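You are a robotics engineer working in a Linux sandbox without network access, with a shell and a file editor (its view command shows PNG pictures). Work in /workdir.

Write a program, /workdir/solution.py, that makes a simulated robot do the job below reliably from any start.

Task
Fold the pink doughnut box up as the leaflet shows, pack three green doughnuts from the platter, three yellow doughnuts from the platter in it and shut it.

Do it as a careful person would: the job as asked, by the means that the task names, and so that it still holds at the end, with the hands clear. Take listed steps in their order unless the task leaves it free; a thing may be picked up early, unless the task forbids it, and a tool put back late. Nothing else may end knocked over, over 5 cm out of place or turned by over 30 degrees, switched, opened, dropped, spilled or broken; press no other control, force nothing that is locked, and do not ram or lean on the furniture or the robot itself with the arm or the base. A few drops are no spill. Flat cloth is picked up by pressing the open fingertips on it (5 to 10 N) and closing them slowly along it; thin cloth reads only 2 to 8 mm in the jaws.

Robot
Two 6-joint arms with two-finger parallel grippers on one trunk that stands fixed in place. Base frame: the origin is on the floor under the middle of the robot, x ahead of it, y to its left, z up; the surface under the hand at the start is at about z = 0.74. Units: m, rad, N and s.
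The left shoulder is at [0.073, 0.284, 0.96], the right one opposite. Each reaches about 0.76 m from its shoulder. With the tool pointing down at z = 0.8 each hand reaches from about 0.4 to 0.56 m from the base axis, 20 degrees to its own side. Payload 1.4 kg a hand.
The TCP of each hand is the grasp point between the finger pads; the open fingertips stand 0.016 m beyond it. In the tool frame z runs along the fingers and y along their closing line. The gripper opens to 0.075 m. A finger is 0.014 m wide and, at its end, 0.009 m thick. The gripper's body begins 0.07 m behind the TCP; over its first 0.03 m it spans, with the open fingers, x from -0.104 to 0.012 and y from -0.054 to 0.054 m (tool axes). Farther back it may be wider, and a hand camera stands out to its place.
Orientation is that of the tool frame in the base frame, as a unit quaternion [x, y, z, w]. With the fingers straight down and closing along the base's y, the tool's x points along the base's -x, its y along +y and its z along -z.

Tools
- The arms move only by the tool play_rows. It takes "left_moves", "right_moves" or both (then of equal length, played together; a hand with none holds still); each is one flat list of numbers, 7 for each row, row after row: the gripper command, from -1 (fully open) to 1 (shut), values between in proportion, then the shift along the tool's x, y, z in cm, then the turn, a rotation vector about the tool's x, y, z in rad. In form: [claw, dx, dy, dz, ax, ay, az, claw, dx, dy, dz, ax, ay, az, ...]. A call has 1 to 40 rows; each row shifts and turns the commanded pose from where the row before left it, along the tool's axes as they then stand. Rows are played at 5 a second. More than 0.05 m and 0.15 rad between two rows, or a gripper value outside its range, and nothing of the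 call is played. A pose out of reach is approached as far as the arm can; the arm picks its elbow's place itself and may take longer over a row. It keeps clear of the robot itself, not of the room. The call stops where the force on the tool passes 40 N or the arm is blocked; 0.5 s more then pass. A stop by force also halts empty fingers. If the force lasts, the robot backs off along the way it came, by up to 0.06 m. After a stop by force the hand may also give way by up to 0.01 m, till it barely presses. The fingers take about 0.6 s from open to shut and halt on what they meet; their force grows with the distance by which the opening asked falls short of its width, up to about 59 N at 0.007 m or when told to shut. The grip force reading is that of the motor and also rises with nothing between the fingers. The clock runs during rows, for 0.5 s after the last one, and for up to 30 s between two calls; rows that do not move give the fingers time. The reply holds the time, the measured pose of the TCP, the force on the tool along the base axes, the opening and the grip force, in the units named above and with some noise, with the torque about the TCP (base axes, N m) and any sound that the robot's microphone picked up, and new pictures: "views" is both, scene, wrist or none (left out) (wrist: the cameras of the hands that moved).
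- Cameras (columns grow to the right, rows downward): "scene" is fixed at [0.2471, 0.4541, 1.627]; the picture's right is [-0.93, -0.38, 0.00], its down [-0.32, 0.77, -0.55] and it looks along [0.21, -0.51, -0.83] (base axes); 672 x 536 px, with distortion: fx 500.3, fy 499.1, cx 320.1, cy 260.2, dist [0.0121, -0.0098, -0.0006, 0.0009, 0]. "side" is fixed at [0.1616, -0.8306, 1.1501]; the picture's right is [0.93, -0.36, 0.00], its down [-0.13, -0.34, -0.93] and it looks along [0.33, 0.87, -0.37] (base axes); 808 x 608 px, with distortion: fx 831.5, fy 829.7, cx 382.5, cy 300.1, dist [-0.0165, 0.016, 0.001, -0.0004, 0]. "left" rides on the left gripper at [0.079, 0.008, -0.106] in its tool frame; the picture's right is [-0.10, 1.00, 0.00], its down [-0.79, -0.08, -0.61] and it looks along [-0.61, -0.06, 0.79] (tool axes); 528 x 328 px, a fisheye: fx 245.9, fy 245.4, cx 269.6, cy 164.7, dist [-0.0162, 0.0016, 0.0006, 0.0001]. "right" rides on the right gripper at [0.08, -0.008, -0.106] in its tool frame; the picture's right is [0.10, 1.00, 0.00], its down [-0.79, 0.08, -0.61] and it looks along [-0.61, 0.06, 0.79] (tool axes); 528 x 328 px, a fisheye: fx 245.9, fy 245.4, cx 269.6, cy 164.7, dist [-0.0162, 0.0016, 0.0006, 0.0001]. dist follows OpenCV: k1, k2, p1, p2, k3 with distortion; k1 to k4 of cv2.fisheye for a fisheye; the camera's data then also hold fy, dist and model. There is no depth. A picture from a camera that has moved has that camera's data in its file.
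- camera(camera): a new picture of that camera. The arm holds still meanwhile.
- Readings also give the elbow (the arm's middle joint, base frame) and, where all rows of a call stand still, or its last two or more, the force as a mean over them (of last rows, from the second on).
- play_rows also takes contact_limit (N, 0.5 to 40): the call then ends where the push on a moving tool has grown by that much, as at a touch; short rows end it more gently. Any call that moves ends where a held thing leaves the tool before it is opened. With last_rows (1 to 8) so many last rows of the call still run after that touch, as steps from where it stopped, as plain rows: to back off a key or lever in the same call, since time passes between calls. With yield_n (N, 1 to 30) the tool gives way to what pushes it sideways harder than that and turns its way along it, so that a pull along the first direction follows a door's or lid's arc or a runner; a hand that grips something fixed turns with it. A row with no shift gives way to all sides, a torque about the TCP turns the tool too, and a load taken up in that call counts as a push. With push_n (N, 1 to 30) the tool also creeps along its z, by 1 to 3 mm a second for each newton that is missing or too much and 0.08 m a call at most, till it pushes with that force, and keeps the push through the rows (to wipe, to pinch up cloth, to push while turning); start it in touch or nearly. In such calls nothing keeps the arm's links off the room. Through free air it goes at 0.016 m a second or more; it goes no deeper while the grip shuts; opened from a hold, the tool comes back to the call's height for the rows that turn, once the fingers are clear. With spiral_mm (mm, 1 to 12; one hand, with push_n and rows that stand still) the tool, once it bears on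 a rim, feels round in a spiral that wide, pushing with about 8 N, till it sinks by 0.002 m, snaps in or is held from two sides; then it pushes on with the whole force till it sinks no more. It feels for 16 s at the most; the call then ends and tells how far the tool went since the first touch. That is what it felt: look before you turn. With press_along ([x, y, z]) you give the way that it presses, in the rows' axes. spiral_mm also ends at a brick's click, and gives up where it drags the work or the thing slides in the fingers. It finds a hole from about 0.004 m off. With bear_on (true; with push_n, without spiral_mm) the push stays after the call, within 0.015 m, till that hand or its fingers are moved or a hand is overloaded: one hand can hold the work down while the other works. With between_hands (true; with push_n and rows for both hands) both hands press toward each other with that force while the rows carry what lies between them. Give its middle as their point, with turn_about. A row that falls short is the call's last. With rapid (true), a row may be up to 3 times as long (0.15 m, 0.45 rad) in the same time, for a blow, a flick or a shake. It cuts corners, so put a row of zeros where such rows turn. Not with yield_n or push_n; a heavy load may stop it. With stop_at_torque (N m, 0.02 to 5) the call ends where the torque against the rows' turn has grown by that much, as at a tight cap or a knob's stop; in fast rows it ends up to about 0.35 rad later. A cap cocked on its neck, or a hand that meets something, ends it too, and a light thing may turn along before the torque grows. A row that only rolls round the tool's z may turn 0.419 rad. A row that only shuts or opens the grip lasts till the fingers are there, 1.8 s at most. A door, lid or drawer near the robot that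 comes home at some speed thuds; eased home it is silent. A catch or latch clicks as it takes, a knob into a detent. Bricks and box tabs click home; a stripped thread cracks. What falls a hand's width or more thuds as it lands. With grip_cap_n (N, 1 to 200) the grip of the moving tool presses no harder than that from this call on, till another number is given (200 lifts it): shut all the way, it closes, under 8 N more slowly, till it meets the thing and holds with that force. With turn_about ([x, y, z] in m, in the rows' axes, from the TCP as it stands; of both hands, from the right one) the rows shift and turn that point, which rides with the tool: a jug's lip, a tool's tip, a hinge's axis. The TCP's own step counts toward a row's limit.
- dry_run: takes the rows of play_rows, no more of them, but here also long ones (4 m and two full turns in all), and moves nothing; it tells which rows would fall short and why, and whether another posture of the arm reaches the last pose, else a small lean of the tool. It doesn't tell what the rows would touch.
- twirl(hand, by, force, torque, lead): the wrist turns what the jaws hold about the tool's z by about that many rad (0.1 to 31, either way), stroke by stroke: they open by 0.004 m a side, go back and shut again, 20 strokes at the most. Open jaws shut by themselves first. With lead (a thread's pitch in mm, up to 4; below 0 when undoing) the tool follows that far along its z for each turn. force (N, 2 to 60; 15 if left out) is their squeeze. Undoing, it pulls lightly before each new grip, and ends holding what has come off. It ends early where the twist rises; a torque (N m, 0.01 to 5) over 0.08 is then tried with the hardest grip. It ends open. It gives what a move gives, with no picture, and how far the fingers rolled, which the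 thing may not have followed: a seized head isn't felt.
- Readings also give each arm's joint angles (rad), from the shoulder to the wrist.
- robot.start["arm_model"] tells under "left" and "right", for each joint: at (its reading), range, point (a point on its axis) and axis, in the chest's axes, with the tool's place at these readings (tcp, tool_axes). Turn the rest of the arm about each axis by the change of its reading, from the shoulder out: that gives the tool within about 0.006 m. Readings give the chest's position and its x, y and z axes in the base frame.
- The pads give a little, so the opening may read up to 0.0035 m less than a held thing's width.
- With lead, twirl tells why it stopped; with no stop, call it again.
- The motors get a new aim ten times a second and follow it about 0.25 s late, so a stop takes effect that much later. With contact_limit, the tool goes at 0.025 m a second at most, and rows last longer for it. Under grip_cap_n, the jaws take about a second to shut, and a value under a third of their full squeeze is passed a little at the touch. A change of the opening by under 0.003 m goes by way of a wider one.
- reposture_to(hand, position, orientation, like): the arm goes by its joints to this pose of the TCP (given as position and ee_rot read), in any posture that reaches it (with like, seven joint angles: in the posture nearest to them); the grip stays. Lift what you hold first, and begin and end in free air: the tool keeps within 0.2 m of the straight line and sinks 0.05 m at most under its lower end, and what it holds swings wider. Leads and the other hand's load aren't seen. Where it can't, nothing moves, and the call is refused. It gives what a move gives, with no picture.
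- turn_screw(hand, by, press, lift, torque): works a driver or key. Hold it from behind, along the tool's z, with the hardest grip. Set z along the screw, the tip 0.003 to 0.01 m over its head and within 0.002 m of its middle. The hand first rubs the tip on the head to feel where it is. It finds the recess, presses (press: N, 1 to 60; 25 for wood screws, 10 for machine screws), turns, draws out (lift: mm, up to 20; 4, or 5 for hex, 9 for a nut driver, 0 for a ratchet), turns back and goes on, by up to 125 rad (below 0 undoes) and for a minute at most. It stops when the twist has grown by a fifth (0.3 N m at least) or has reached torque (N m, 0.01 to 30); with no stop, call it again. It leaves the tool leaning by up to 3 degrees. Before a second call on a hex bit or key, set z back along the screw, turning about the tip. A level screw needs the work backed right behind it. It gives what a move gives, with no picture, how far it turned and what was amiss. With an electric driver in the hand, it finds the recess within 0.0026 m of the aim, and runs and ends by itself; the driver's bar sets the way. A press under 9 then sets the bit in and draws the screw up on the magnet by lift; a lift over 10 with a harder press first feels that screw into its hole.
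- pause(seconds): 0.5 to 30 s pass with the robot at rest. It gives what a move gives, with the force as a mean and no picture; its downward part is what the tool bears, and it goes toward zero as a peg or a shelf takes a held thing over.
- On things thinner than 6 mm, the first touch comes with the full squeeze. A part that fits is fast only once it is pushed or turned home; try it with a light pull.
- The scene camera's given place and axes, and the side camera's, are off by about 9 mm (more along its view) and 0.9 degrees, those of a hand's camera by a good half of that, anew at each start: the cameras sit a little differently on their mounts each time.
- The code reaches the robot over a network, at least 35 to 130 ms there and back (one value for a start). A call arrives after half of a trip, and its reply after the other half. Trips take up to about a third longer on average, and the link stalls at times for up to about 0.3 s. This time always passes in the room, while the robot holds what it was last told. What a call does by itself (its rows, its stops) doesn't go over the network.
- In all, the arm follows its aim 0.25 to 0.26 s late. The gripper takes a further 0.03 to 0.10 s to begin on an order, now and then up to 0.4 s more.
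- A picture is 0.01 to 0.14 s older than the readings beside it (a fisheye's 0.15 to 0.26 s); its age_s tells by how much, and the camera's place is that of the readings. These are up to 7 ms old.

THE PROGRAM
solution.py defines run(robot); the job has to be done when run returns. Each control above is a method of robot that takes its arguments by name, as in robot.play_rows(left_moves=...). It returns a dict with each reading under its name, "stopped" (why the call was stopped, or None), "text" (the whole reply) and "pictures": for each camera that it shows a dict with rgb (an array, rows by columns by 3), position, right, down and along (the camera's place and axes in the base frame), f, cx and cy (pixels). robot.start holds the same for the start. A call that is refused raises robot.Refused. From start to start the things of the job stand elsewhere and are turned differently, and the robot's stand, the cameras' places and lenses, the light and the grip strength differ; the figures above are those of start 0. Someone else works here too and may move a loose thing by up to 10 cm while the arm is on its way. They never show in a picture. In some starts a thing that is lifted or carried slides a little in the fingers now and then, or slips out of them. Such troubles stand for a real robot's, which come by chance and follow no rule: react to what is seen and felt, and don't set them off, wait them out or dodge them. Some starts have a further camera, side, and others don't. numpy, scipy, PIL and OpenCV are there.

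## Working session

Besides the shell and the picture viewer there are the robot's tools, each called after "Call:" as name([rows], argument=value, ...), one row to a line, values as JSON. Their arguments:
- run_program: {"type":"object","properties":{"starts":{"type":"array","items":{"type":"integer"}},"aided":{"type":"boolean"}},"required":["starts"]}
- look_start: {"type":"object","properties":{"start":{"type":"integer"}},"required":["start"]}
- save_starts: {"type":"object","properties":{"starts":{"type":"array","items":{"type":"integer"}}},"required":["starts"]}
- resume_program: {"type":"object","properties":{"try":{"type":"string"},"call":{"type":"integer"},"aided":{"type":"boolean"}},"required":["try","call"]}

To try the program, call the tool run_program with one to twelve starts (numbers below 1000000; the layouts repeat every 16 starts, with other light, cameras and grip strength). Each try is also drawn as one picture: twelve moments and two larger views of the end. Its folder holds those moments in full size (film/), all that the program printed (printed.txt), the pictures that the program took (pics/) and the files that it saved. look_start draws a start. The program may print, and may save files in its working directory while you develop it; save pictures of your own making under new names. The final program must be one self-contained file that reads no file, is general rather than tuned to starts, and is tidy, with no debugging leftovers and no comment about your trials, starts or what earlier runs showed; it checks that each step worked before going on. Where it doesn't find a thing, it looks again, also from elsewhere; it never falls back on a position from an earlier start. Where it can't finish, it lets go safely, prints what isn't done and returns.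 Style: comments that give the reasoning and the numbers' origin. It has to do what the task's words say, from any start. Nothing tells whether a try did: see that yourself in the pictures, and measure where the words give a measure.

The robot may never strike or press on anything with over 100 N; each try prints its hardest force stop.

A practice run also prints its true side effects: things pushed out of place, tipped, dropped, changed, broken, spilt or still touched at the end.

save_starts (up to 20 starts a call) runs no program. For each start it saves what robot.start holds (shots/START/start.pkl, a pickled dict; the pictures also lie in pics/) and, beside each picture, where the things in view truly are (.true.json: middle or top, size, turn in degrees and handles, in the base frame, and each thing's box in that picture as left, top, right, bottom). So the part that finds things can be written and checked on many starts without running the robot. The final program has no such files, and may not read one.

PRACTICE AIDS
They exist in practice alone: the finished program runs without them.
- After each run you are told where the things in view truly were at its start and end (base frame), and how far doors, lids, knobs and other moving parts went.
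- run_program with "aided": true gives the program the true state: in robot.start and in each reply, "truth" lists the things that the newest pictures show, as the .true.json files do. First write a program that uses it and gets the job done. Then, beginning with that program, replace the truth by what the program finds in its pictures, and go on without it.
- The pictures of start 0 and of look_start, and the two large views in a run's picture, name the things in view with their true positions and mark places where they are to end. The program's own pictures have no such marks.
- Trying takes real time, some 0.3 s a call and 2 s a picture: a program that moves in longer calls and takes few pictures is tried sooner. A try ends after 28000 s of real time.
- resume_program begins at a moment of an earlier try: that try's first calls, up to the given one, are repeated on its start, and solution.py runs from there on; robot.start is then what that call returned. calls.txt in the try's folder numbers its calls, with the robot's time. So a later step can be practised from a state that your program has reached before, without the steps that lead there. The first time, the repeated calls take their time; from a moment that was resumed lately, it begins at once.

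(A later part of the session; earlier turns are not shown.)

```bash
cd /workdir; cat exp/common.py
```

```text
def start_no(): return int(os.getcwd().split('start')[-1])
def look(g,arm,free={},quiet=False):
    v=g.view(arm);t=truth(g);b0=g.box.copy()
    for n in b0.angle:
        if n in t: b0.angle[n]=t[n]
    b,sh,d=track([v],b0,free,(20,12,7,4,3))
    if sh<0.3 or not quiet: print('  look',f'{sh:.2f}',mm(apply(inv(g.box.T),b.T[:3,3])[:2]),f'{np.degrees(b.place[2]-g.box.place[2]):.0f}',' '.join(f'{ini(n)}={b.angle[n]:.0f}+-{d[n]:.0f}({t.get(n)})' for n in free))
    if sh>0.45: g.box=b
    if 'box' in t:
        tp=np.r_[t['box'][0][:2],np.radians(t['box'][1])]
        if not hasattr(g,'bias'): g.bias=g.box.place-tp
        if np.linalg.norm(b0.place[:2]-tp[:2]-g.bias[:2])>0.07: raise Failed('box ran away')
        if np.linalg.norm((g.box.place-tp-g.bias)[:2])>0.008 or abs((g.box.place-tp-g.bias)[2])>0.04: print('  OFF TRUTH',mm(g.box.place-tp-g.bias));g.box.place=tp+g.bias
    for n in b0.angle:
        if n in t: g.box.angle[n]=t[n]
def best(arm,options,make):
    out=[]
    for o in options:
        q=None;m=0;marg=9
        for st in make(*o):
            q,e=arm.solve(st.T,q,st.wrench);m=max(m,e);c=q+arm.torques(q,st.wrench)/STIFFNESS;marg=min(marg,(c-arm.range[:,0]).min(),(arm.range[:,1]-c).min())
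        out.append((m*100-min(marg,0.25),o,m,marg))
    out.sort(key=lambda x:x[0]);return out[0]
def goto(g,arm,T,width=None,top=0.11,**k):
    g.resync(arm)
    if width is not None: arm.asked=width
    A=arm.pose(arm.aim);top=g.box.z+top;qs=[]
    far=np.linalg.norm(A[:2,3]-T[:2,3])>0.03 or np.linalg.norm(rotvec(A[:3,:3].T@T[:3,:3]))>0.5
    if far and A[2,3]<top-0.01: B=A.copy();B[2,3]=top;qs.append(arm.solve(B,arm.aim)[0])
    q=arm.solve(T)[0]
    if far and T[2,3]<top-0.01: B=T.copy();B[2,3]=top;qs.append(arm.solve(B,q)[0])
    return g.swing(arm,*qs,q,**k)
def note(arm): return f' [w{arm.width*1e3:.0f} g{arm.squeeze:.0f} F{arm.force()[2]:.0f}]'
def tip(arm): return apply(arm.pose(),(0,0,0.015))
def sn(a): return np.sin(np.radians(a))
def cs(a): return np.cos(np.radians(a))
def slide(g,arm,xy,F=6):
    def mk(yaw):
        R=hand_down(np.degrees(g.box.place[2])+yaw);p=apply(g.box.T,(0,0,CARD));d=np.r_[np.array(xy)-g.box.place[:2],0];pull=unit(d)*0.35*(F+0.6)
        return [Step(placed(p+0.07*UP,R),0.06),Step(placed(p+0.008*UP,R)),Step(placed(p,R),None,-F*UP,p),Step(placed(p,R),None,pull-F*UP,p),Step(placed(p+d,R),None,pull-F*UP,p+d),Step(placed(p+d,R),None,-F*UP,p+d),Step(placed(p+d+0.004*UP,R)),Step(placed(p+d+0.07*UP,R))]
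    S=mk(*best(arm,[(0,),(90,),(-90,)],mk)[1])
    goto(g,arm,S[0].T,0.06,rest=0);g.move(arm,S[1:],pace=0.012,rest=2,picture=True);g.box.place[:2]=xy;look(g,arm)
def CR(box,name,al,sd):
    if name!='inner wall': return Crease(box,name,al,sd)
    c=Crease(box,'wall top',al,sd);c.length=0.052;return c
def ang(g,name): return g.box.angle[name]+(g.box.angle['wall top'] if name=='inner wall' else 0)
def pinch_steps(c,th0,top,d0,N=18,pitch=9,M=0.4,push=3,L=None,over=0,a0=-2.5):
    L=L or c.length;hc=L*sn(th0);Lc=L*cs(th0)
    def S(d,a,w,F,ask,at,push=0,z=0):
        p=c.point(-d,CARD/2+z+max(0,0.007*sn(a)));T=c.by_inner(p,a,w)
        T=turn_about(p,T[:3,1],np.radians(pitch))@T;T[2,3]+=0.007*abs(sn(pitch))
        return Step(T,ask,-F*c.up-push*c.out,p+at*c.out)
    w0=min(OPEN,d0+Lc+over+0.008);w=d0+Lc-0.002
    pre=[S(d0,a0,w0,0,w0,0,z=0.06),S(d0,a0,w0,0,w0,0,z=0.008),S(d0,a0,w0,3,w0,w0/2),S(d0,a0,w0,8,w0,w0/2)]
    grab=[S(d0,a0,w0,F,w0,w0/2) for F in((N+8)/2,N-2,N)]+[S(w-Lc,a0,w,N,0,0.4*w)]
    roll=[]
    for t in np.arange(th0+4,top+1,4):
        w-=0.0005;ez=L*sn(t)-CARD;D=np.hypot(w,hc);d=np.sqrt(D*D-ez*ez)-L*cs(t);a=np.degrees(np.arcsin(ez/D)-np.arctan2(hc,w))
        F=N*np.interp(t,(24,44),(1,0.85))
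        roll.append(S(d,a,w,F,0,-0.004-min(1,(t-th0)/15)*M/F*np.interp(t,(24,44),(1,0.6)),push*cs(a)**4*np.interp(t,(24,44),(1,0))))
    wo=min(OPEN,w+0.02)
    off=[S(d,a,wo,4,wo,0),S(d,a*0.7,wo,0,wo,0,z=0.02),S(d+0.02,0,wo,0,wo,0,z=0.07)]
    return pre,grab,roll,off
def pinch(g,arm,name,top=44,along=0,peek=False,th0=None,caps=(11,18),**k):
    th0=max(0,ang(g,name)) if th0 is None else th0;d0=min(0.021,0.069-k.get('over',0)-(k.get('L') or CR(g.box,name,0,1).length)*cs(th0))
    sc,o,m,marg=best(arm,[(along*sd,sd) for sd in(1,-1)],lambda al,sd:(lambda P:[P[0][-1],P[2][-1]])(pinch_steps(CR(g.box,name,al,sd),th0,top,d0,**k)))
    if m>0.01: raise Failed(f'pinch {name} out of reach {m}')
    goto(g,arm,pinch_steps(CR(g.box,name,*o),th0,top,d0,**k)[0][0].T,OPEN,rest=2,picture=True);look(g,arm,quiet=True)
    c=CR(g.box,name,*o);pre,grab,roll,off=pinch_steps(c,th0,top,d0,**k)
    ok=g.move(arm,pre[:2],rest=0) and g.move(arm,pre[2:],pace=0.005,rest=0)
    e=tip(arm)-apply(pre[-1].T,(0,0,0.015));c.origin+=e-(e@c.out)*c.out
    pre,grab,roll,off=pinch_steps(c,th0,top,d0-e@c.out,**k);s=f'pinch {ini(name)} {o[1]} m{marg:.1f} e{e@c.out*1e3:.0f}'
    ok=ok and g.move(arm,grab,rest=2,grip_cap_n=caps[0]);s+=note(arm)
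    ok=ok and g.move(arm,roll[:1],rest=0) and g.move(arm,roll[1:],rest=8,grip_cap_n=caps[1],picture=peek);s+=note(arm)
    if peek: log(g,'top',arm)
    g.move(arm,off,rest=2,picture=True,grip_cap_n=200);look(g,arm,{name:10},quiet=True);print(s,'' if ok else 'STOP','=>',ang(g,name))
def wof(th,a,so): return (CARD+so*cs(th-a))/sn(th-a)
def thof(w,a,so): return a+np.degrees(np.arctan2(so,w)+np.arcsin(min(1,CARD/np.hypot(w,so))))
def kept(top): return 0.645*(top-14.5)
def twist_steps(box,name,side,top,F=8,reach=0.038,depth=0.023,inside=0.055,lean=80,off=np.eye(4)):
    p=PANELS[name];th0=max(-8,box.angle[name]);b=box.copy();sx=np.sign(p.hinge[0]);sy=p.out[1]
    def S(th,s,ask,F=0,up=0,inside=inside):
        b.angle[name]=th;b.angle[p.parent]=s;fr=b.frames()[name]
        at=apply(fr,(sx*(0.155-depth+up),sy*(0.079+reach),CARD/2));z=-sx*fr[:3,0];y=side*fr[:3,2]
        return Step(placed(at,np.array([np.cross(y,z),y,z]).T)@off,ask,-F*UP,apply(b.T,(sx*0.106,sy*(0.079-inside),0)))
    s0=box.angle[p.parent];s1=lean
    pre=[S(th0,s0,0.035,up=depth+0.035),S(th0,s0,0.035)]
    go=[S(th0,s1,0,F/2),S(th0,s1,0,F)]+[S(t,s1,0,F) for t in np.linspace(th0,top,24)[1:]]
    t1=0.66*(top-14.5)+2;off=[S(t1+(top-t1)*f,s1,0,F*(0.3+0.5*f),inside=inside*f*f) for f in np.linspace(1,0,10)[1:]]+[S(t1,s0,0),S(t1,s0,0.025),S(t1,s0,0.025,up=depth+0.04)]
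    return pre,go,off
def twist(g,arm,name,top=138,hold=3,peek=False,**k):
    for lean in(88,) if 'back' in name else (79,82,85) if 'far' in name else (83,):
        k['lean']=lean;sc,o,m,marg=best(arm,[(1,),(-1,)],lambda sd:(lambda P:[P[0][-1],P[1][6],P[1][12],P[1][18],P[1][-1]])(twist_steps(g.box,name,sd,top,**k)))
        if marg>0.06: break
    if m>0.005: raise Failed(f'twist {name} out of reach {m}')
    pre,go,off=twist_steps(g.box,name,*o,top,**k);goto(g,arm,pre[0].T,pre[0].width,rest=2,picture=True);look(g,arm,quiet=True)
    pre,go,off=twist_steps(g.box,name,*o,top,**k);ok=g.move(arm,pre+[Step(pre[-1].T,0)],pace=0.012,rest=3)
    e=(inv(pre[-1].T)@arm.pose())[:3,3];e[1]=0;pre,go,off=twist_steps(g.box,name,*o,top,off=pose(e*[0,0,1]),**k)
    ok=ok and g.move(arm,go,rest=hold*5,picture=peek);s=f'twist {ini(name)} {o[0]} l{lean} m{marg:.1f} e{mm(e)}'+note(arm)
    if peek and 'box' in truth(g): t=truth(g);s+=f" top{t.get(name)} y{t['box'][1]-np.degrees(g.box.place[2]):.0f}"
    g.move(arm,off,rest=2,picture=True);g.box.angle[name]=kept(top);p0=g.box.place.copy();look(g,arm,{name:10},quiet=True);print(s,'' if ok else 'STOP','=>',g.box.angle[name],'moved',mm(g.box.place-p0))
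def crease(g,arm,name,top,**k):
    for i in range(7):
        if g.box.angle[name]<15: pinch(g,arm,name)
        else:
            fold(g,arm,name,top,**k)
            if g.box.angle[name]>50: return
    raise Failed(name)

def pitched(T,p,pitch): return turn_about(p,T[:3,1],np.radians(pitch))@T
def coarse(steps):
    last=None
    for st in steps:
        if last is not None and abs(st.width-last)<0.0032 and st.width>0: st.width=last
        last=st.width
    return steps
def carry(g,arm,name,place,along=0):
    place=np.array(place,float);p0=g.box.place.copy();b=g.box.copy();th=b.angle[name]
    if np.linalg.norm(place[:2]-p0[:2])<0.008 and abs(place[2]-p0[2])<0.05: return
    def mk(sd):
        def S(t,ask,up=0,out=0):
            b.place=p0+t*(place-p0);c=Crease(b,name,along,sd);return Step(placed(c.point(out,c.length-0.022+up),c.hand(0)),ask)
        o=0.04*cs(th)
        return [S(0,0.04,0.06,o),S(0,0.04,0,o),S(0,0,0,o),S(0,0,0,o/2),S(0,0)]+[S(t,0,0.002) for t in np.linspace(0,1,5)]+[S(1,0),S(1,0.04,0,o/2),S(1,0.04,0,o),S(1,0.04,0.06,o)]
    sc,o,m,marg=best(arm,[(1,),(-1,)],lambda sd:mk(sd)[1::4])
    if m>0.005: raise Failed(f'carry out of reach {m}')
    S=mk(*o);goto(g,arm,S[0].T,0.04,rest=0);ok=g.move(arm,S[1:],pace=0.012,rest=2,picture=True);g.box.place=place;look(g,arm,quiet=True)
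    print('carry',mm(g.box.place-place),'' if ok else 'STOP')
def full(g,tag,*arms):
    keep=g.reply;t=list(keep.get('truth',[]))
    for cam in ('left','right')[tag!='end':]:
        if cam not in (keep.get('pictures') or {}): t+=g.robot.camera(camera=cam).get('truth',[])
    g.reply=dict(keep,truth=t);log(g,tag,*arms);g.reply=keep
def shifted(st,d):
    T=st.T.copy();T[:3,3]+=d;n=Step(T,st.width);n.wrench=st.wrench;return n
def fold_steps(c,th0,top,drag=np.zeros(3),rest=np.zeros(3),F=3.5,M=0.28):
    L=c.length;a=-3 if th0<30 else 0
    so=min(0.018,L*sn(th0)-(0 if th0<22 else 0.004))
    def S(th,a,w,F,ask,up=0,out=0,M=M):
        return Step(c.by_outer(c.turned(th,L,-CARD/2)+up*c.up+out*c.out,a,w,so),ask,-F*c.up,c.point(-M/max(F,1),0))
    w=min(0.062,wof(th0,a,so));wo=min(OPEN,w+0.016)
    pre=[S(th0,a,wo,0,wo,0.06,0.008),S(th0,a,wo,0,wo,0.004,0.008),S(th0,a,wo,F if th0<22 else 0,wo,0,0.008,M=0)]
    go=[]
    for x in np.linspace(w,CARD,max(1,int((w-CARD)/0.0033))+1):
        th=thof(x,a,so);go.append(S(th,a,x,F,max(0,x-min(0.007,0.55/np.hypot(x,so)/8400))))
    go[-1].width=0
    go+=[shifted(S(t,t-90,CARD,F,0,M=M+0.005*max(0,t-138)),drag*np.interp(t,(96,top-8),(0,1))) for t in np.linspace(90,top,2+int((top-90)/5))[1:]]
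    t1=kept(top)+2
    off=[shifted(S(t,t-90,CARD,F/2,0,M=0.1),rest+(drag-rest)*np.interp(t,(96,top-8),(0,1))) for t in np.linspace(top,max(t1,88),2+int((top-88)/6))[1:]]
    off+=[shifted(x,rest) for x in(S(t1,0,0.03,0,0.03,0.002,0.013),S(t1,0,0.03,0,0.03,0.07,0.013))]
    return pre,go,off
def fold(g,arm,name,top,along=0,hold=8,peek=False,to=None,**k):
    th0=ang(g,name);rest=np.zeros(3) if to is None else np.r_[np.array(to)-g.box.place[:2],0]
    for dx in np.arange(0,0.2,0.01):
        drag=np.array([-dx,0,0]);sc,o,m,marg=best(arm,[(along,sd) for sd in(1,-1)],lambda al,sd:(lambda P:[P[0][-1],P[1][-6],P[1][-3],P[1][-1]])(fold_steps(CR(g.box,name,al,sd),th0,top,drag,**k)))
        if m<0.001 and marg>0.05: break
    else: raise Failed(f'fold {name} out of reach {m}')
    pre,go,off=fold_steps(CR(g.box,name,*o),th0,top,drag,rest,**k)
    goto(g,arm,pre[0].T,pre[0].width,rest=1)
    ok=g.move(arm,pre[1:],pace=0.012,rest=0) and g.move(arm,go,rest=hold*5,picture=peek);s=f'fold {ini(name)} {o[1]} m{marg:.1f} d{dx*1e3:.0f} {th0:.0f}>{top}'+note(arm)
    if peek: log(g,'top',arm)
    g.move(arm,off,rest=2,picture=True);g.box.angle[name]=kept(top);g.box.place[:2]+=rest[:2];look(g,arm,{name:10},quiet=True);print(s,'' if ok else 'STOP','=>',ang(g,name))
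def pin(g,arm,xy,F=18,push=(0,0,0),lean=15,yaw=0,towards=-90):
    def mk(yaw):
        R=hand_down(np.degrees(g.box.place[2])+yaw,lean,np.degrees(g.box.place[2])+towards);p=apply(g.box.T,(*xy,CARD+0.001+0.009*sn(lean)))
        return [Step(placed(p+0.09*UP,R),0),Step(placed(p+0.006*UP,R)),Step(placed(p,R),None,-6*UP,p),Step(placed(p,R),None,(4-F)*UP,p),Step(placed(p,R),None,-F*UP+g.box.T[:3,:3]@push,p)]
    S=mk(yaw);goto(g,arm,S[0].T,0,rest=0);g.move(arm,S[1:],pace=0.012,rest=0)
    return [S[2],S[1],S[0]]
def tilt_steps(box,ear,wall,side,top,F=7,depth=0.021,reach=0.034,M=0.47,to=None):
    p=PANELS[ear];sx=np.sign(p.hinge[0]);sy=p.out[1];c=Crease(box,wall);R=Crease(box,wall,0,side).hand(0)
    at=apply(box.T,(sx*(0.109-reach),sy*0.079,0.0475-depth));foot=c.point(0,-CARD/2)
    def S(t,ask,F=0,M=0,up=0):
        under=at-UP*(at[2]-foot[2])
        return Step(turn_about(foot,c.axis,-np.radians(t))@placed(at+up*UP,R),ask,-F*UP,under+c.out*M/max(F,1))
    pre=[S(0,0.04,up=depth+0.04),S(0,0.04),S(0,0)]
    go=[S(t,0,F,M*min(1,t/14.5)) for t in np.linspace(0,top,2+int(top/4))]
    t1=kept(top);off=[S(t,0,F/2,M*np.interp(t,(t1,top),(0.1,0.6))) for t in np.linspace(top,0,8)[1:]]
    away=np.eye(4) if to is None else on_table(*to,box.z)@inv(box.T);sd=Crease(box,p.parent);upright=turn_about(sd.origin,sd.axis,np.radians(9))
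    off+=[Step(away@S(0,0,up=0.002).T),Step(away@upright@S(0,0).T,0,-4*UP,apply(away,at)),Step(away@upright@S(0,0).T,0,-4*UP,apply(away,at)),Step(away@upright@S(0,0).T,0.025),Step(away@S(0,0,up=depth+0.04).T,0.025)]
    return pre,go,off
def tilt(g,arm,ear,wall,top=55,hold=3,**k):
    sc,o,m,marg=best(arm,[(1,),(-1,)],lambda sd:(lambda P:[P[0][-1],P[1][7],P[1][-1]])(tilt_steps(g.box,ear,wall,sd,top,**k)))
    if m>0.005: raise Failed(f'tilt out of reach {m}')
    mk=lambda:tilt_steps(g.box,ear,wall,*o,top,**k)
    goto(g,arm,mk()[0][0].T,0.04,rest=2,picture=True);look(g,arm,quiet=True);pre,go,off=mk()
    ok=g.move(arm,pre,pace=0.012,rest=3) and g.move(arm,go,rest=hold*5,picture=True);log(g,f'tilt {o} m{marg:.1f}',arm)
    g.move(arm,off,rest=2,picture=True);g.box.angle[wall]=kept(top);g.box.place=np.array(k.get('to',g.box.place),float);p0=g.box.place.copy();look(g,arm,{wall:10});print('=>',g.box.angle[wall],mm(g.box.place-p0))
def roll_steps(c,f0,pitch=0,M=0.4):
    W=0.06
    def S(p,a,w,ask,H=0,V=0,back=0):
        T=placed(p,c.hand(a),(0,-c.side*(w/2+0.0045),0.0115))
        return Step(pitched(T,p,pitch)@pose((0,0,-back)),ask,-H*c.out-V*c.up,p)
    def wall(f,w,H=0,gap=0,back=0):
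        a=np.interp(f,(45,85),(-22,-10));edge=c.turned(f,0.101,-CARD/2);return S(edge+(0.005+gap-0.009*sn(22+a))*c.out-0.007*c.up,a,w,w,H,0.3*H,back)
    pre=[wall(f0,0,gap=0.012,back=0.06),wall(f0,0,gap=0.012)]
    rise=[wall(f,0 if f<72 else W,np.interp(f,(f0,60,90),(0,4,4.2))) for f in np.linspace(f0,90,12)]
    over=[]
    for t in np.linspace(0,91,14):
        p=c.point(np.interp(t,(60,90),(-0.002,0.003)),0.049)+0.045*(-sn(t)*c.out+cs(t)*c.up)+0.0062*(cs(t)*c.out+sn(t)*c.up);phi=t+np.interp(t,(0,60,75),(8,8,18));F=M/0.045*np.interp(t,(0,25,70,90),(0.5,1,1.05,1.1))
        over.append(S(p,np.interp(t,(0,90),(-10,-20)),W,W,F*cs(phi),F*sn(phi)))
    def press(angles,V,r=0.039,roll=(-20,0)):
        out=[]
        for i in angles:
            p=c.point(-0.007+np.interp(i,(8,30,60,85),(0.001,0.003,0.003,0)),0.0485)+r*(-cs(i)*c.out-sn(i)*c.up)+0.0062*(-sn(i)*c.out+cs(i)*c.up);a=np.interp(i,(8,55),roll)
            w=(0.0085+r*cs(i)+0.0062*sn(i))/cs(a)-0.0045+np.interp(i,(8,25),(0.004,-0.0005))
            out.append(S(p,a,w,w,np.interp(i,(8,30,60),(-3,-2,3)),np.interp(i,(8,20,40,85),V)))
        return coarse(out)+[S(p,0,0.01,0,2,V[-1])],p
    down,p=press(np.linspace(8,66,9),(11,12,9,3));down=down[:-1]
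    def G(w,V=0,z=0.012): return Step(pitched(c.by_outer(c.point(0.0005,z),0,w),c.point(0,z),pitch),w,-2*c.out-V*c.up,c.point(0,0.03))
    again=[x for w in(0.009,0.008,0.0065) for x in([G(0.024,z=0.012),G(0.024,z=0.023),G(w,z=0.023)],[G(w,10,0.023),G(w,16,0.016),G(w,18,0.008)])]
    return pre,rise,over,down,again,[S(p,0,0.01,0),S(p-0.008*c.out,0,0.026,0.06),S(p-0.008*c.out,0,0.026,0.06,back=0.1)]
def roll(g,along=0.0,**k):
    arm=g.right;f0=g.box.angle['front wall']
    sc,o,m,marg=best(arm,[(sd,p) for sd in(1,-1) for p in(0,10,-10)],lambda sd,p:(lambda P:[P[0][-1],P[1][-1],P[2][7],P[2][-1],P[3][5],P[3][-1]])(roll_steps(Crease(g.box,'front wall',along,sd),f0,p,**k)))
    print('roll',o,f'{m:.3f} {marg:.2f}')
    mk=lambda:roll_steps(Crease(g.box,'front wall',along,o[0]),f0,o[1],**k)
    free=pin(g,g.left,(0,0.05),F=13,push=(0,-3,0),lean=35,yaw=-90)
    goto(g,arm,mk()[0][0].T,0,top=0.14,rest=2,picture=True);look(g,arm)
    pre,rise,over,down,again,off=mk()
    for tag,S in(('rise',pre+rise),('o1',over[:7]),('o2',over[7:11]),('o3',over[11:]),('d0',down[:2]),('d1',down[2:]),*(('g',x) for x in again)):
        ok=g.move(arm,S,pace=0.012,rest=1 if tag!='g' else 5,picture=True);full(g,tag,arm)
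    g.move(arm,off,rest=2,picture=True);full(g,'end',arm);g.move(g.left,free)
def drive(robot,stages,state=None):
    if state is None: g=Rig(Spy(robot));g.calibrate()
    else:
        g=restore(Rig,robot,*state)
        if not MOCK:
            for a in(g.left,g.right): a.adrift=True;g.resync(a)
            t={}
            for cam in('scene','right','left'): g.reply=g.robot.camera(camera=cam);t.update(truth(g))
            if hasattr(g,'bias'): g.box.place=np.r_[t['box'][0][:2],np.radians(t['box'][1])]+g.bias
            g.box.angle.update({n:t[n] for n in g.box.angle if n in t});print('state',t['box'],{ini(n):round(a) for n,a in g.box.angle.items() if abs(a)>2})
    g.robot.g=g;g.last=dict(g.box.angle)
    try:
        for st in stages: st(g);save(g)
    except Failed as e: print('FAILED',e)
MOCK=False
A=(0.365,0.29,0);B=(0.405,0.28,0)
def s_near(g): slide(g,g.left,B[:2]);crease(g,g.left,'near side',152,peek=True)
def s_far(g): crease(g,g.left,'far side',152,peek=True);carry(g,g.left,'far side',B)
def s_near_ear(g): twist(g,g.left,'near front ear',145,hold=4,peek=True)
def s_fear(g): carry(g,g.left,'far side',A);twist(g,g.left,'far front ear',145,hold=4,peek=True)
def s_tilt(g): carry(g,g.left,'far side',A);tilt(g,g.left,'near front ear','front wall');carry(g,g.left,'far side',(0.37,0.19,0))
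def s_carry(g): carry(g,g.left,'far side',(0.37,0.19,0))

def s_bears(g):
    g.swing(g.right,g.park[g.right]);carry(g,g.left,'far side',(0.405,0.2,0))
    twist(g,g.left,'near back ear',145,hold=4,peek=True);carry(g,g.left,'far side',(0.405,0.2,0));twist(g,g.left,'far back ear',145,hold=4,peek=True);full(g,'end')
def s_nwing(g): carry(g,g.left,'far side',(0.405,0.17,0));crease(g,g.left,'near wing',152,peek=True)
def s_fwing(g): carry(g,g.left,'far side',(0.39,0.17,0));crease(g,g.left,'far wing',152,peek=True)
def s_flap(g): crease(g,g.left,'lid flap',152,peek=True);full(g,'end')

def lift_steps(box,top,along=0.03,M=0.42):
    b=box.copy()
    def S(t,ask,F=0,up=0,pull=0):
        b.angle['back wall']=t;c=Crease(b,'lid flap',along,1);lag=-3*t/top
        return Step(turn_about(c.origin,c.axis,np.radians(lag))@placed(c.point(0,0.018+up),c.hand(0)),ask,F*c.up+pull*c.out,c.origin)
    t1=kept(top)
    return [S(0,0.04,up=0.06),S(0,0.04),S(0,0)],[S(t,0,M/0.2*min(1,t/14.5),pull=5) for t in np.linspace(0,top,10)],[S(t1+8,0,1,pull=3),S(t1,0),S(t1,0.04),S(t1,0.04,up=0.06)]
def hook(box,bw,lid,lean,d,M=0,w=OPEN,drag=0,along=0,off=0,up=0):
    b=box.copy();b.angle['back wall']=bw;b.angle['lid']=lid;c=Crease(b,'lid flap',along,1);R=Crease(box,'back wall',along,1).hand(lean)
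    rho=bw+lid-90-lean;corner=c.point(0.0015,-0.0015)
    p=corner+d*R[:,2] if rho<0 else corner-d*c.out
    F=M/(0.152-d)*(c.up-drag*c.out) if lid>0 else M/(corner[2]-box.z)*-box.T[:3,1]
    return Step(placed(p+off*R[:,1]+up*UP,R,(0,w/2,0.015)),w,F,p)
def shove(box,bw,lid,d,M=0,along=0,off=0,up=0,lean=-22):
    b=box.copy();b.angle['back wall']=bw;b.angle['lid']=lid;c=Crease(b,'lid flap',along,1);R=Crease(box,'back wall',along,1).hand(lean)
    corner=c.point(0.0015,-0.0015);y=box.T[:3,1]
    return Step(placed(corner+(up-d)*UP+off*y,R,(0,-0.009,0.015)),0,-M/(corner[2]-box.z)*y,corner)
def peek(g,tag,*arms):
    t=list(g.reply.get('truth',[]));keep=g.reply
    for cam in('scene','right','left'):
        if all(n in truth(g,dict(truth=t or [{'name':''}])) for n in('back wall','lid')): break
        if cam not in (keep.get('pictures') or {}): t+=g.robot.camera(camera=cam).get('truth',[])
    g.reply=dict(keep,truth=t);log(g,tag,*arms);out=truth(g);g.reply=keep;return out
def s_raise(g):
    L,Rr=g.left,g.right
    goto(g,L,lift_steps(g.box,45)[0][0].T,0.04,rest=0)
    free=pin(g,Rr,(-0.04,0.0),F=13,lean=28,towards=90)
    pre,go,off=lift_steps(g.box,52)
    g.move(L,pre,pace=0.012,rest=3);g.move(L,go,pace=0.012,rest=20)
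    g.move(L,off,picture=True);t=peek(g,'let',L);b0=t.get('back wall',18)
    if b0<10 and not MOCK: raise Failed('lift')
    if 'box' in t: g.box.place=np.r_[t['box'][0][:2],np.radians(t['box'][1])]+g.bias
    H=lambda *a,**k:shove(g.box,*a,along=0.0,**k)
    goto(g,L,H(b0,0,0.026,off=0.02,up=0.09).T,0,top=0.15,rest=0)
    g.move(L,[H(b0,0,0.026,off=0.02),H(b0,0,0.026)]+[H(t,0,np.interp(t,(b0,60),(0.026,0.018)),np.interp(t,(b0,48),(0,0.42))) for t in np.linspace(b0,60,6)]+[H(t,0,0.018,0.42) for t in np.linspace(65,90,6)]+[H(90,10,0.018,0.4)],pace=0.012,rest=25,picture=True);peek(g,'r90',L,Rr)
    g.move(L,[H(t,0,0.018,np.interp(t,(55,90),(0,0.15))) for t in (85,70,55,45)]+[H(45,0,0.018,up=0.09)]);g.move(Rr,free,picture=True);t=peek(g,'end',L);g.box.angle['back wall']=t.get('back wall',44)
def onlid(box,bw,lid,d,M=0,drag=0,up=0,lean=-22,along=0):
    b=box.copy();b.angle['back wall']=bw;b.angle['lid']=lid;c=Crease(b,'lid flap',along,1);R=Crease(box,'back wall',along,1).hand(lean)
    p=c.point(-d,-0.0015);e=np.interp(bw+lid-90,(90+lean-5,90+lean+5),(-0.008,0.008))
    return Step(placed(p+up*UP,R,(0,e,0.0155)),0,M/(0.152-d)*(c.up-drag*c.out),p)
def s_close(g):
    L,Rr=g.left,g.right;b0=g.box.angle['back wall'];yaw=np.degrees(g.box.place[2])
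    seat(g);free=brace(g)
    H=lambda *a,**k:shove(g.box,*a,**k)
    goto(g,L,H(b0-5,0,0.03,off=0.02,up=0.1).T,0,top=0.25,rest=0)
    def run(tag,S,rest=1,arm=L): ok=g.move(arm,S,pace=0.012,rest=rest,picture=True);peek(g,tag,arm)
    run('c0',[H(b0-5,0,0.03,off=0.02)]+[H(t,0,0.022,np.interp(t,(b0,90),(0,0.2))) for t in np.linspace(b0,90,5)])
    C=lambda t,M=0.42,drag=0.5,**k:onlid(g.box,90,t,np.interp(t,(0,35),(0.022,0.036)),np.interp(t,(0,14),(0.15,M)),drag,**k)
    run('c20',[C(t) for t in np.linspace(4,20,5)])
    run('c40',[C(t) for t in np.linspace(24,40,5)])
    run('c55',[C(t,drag=0) for t in np.linspace(44,56,4)])
    R=hand_down(yaw,45,yaw+90);S=lambda y,z,F=0:Step(placed(apply(g.box.T,(0,y,z)),R,(0,0.0085,0.015)),0,F*g.box.T[:3,1])
    g.move(Rr,[S(-0.10,0.045),S(-0.105,0.08)],rest=0)
    run('c68',[C(t,drag=0) for t in np.linspace(60,68,3)],rest=10)
    run('tuck',[S(-0.075,0.078,1),S(-0.064,0.076,3)],arm=Rr,rest=3)
    run('c80',[C(t,drag=0) for t in(72,76,80)],rest=3)
    g.move(Rr,[S(-0.09,0.08),S(-0.16,0.12)],rest=0)
    run('c90',[C(85,drag=0),C(90,0.5,drag=0),C(90,1.1,drag=-0.2)],rest=60)
    run('up',[C(90,0.5,drag=0),C(90,0),C(90,0,up=0.01),C(90,0,up=0.1),shifted(C(90,0,up=0.17),np.array([0,0.12,0]))],rest=3)
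    for k in(5,25): g.robot.pause(seconds=k);g.reply={};peek(g,'later')
def seat(g):
    arm=g.right;yaw=np.degrees(g.box.place[2]);R=hand_down(yaw);p=apply(g.box.T,(0,-0.078,0.0515))
    S=[Step(placed(p+0.05*UP,R),0),Step(placed(p+0.005*UP,R)),Step(placed(p,R),None,-12*UP,p)]
    goto(g,arm,S[0].T,0,rest=0);g.move(arm,S[1:],pace=0.012,rest=5,picture=True);log(g,'seat',arm);g.move(arm,S[1::-1])
def brace(g,x=0.0,lean=35):
    arm=g.right;yaw=np.degrees(g.box.place[2]);R=hand_down(yaw,lean,yaw+90)
    S=lambda y,z:Step(placed(apply(g.box.T,(x,y,z)),R,(0,0.0085,0.015)),0)
    goto(g,arm,S(-0.11,0.09).T,0,rest=0);g.move(arm,[S(-0.095,0.042),S(-0.0835,0.042)],pace=0.012,rest=0)
    return [S(-0.10,0.045),S(-0.15,0.11)]
```

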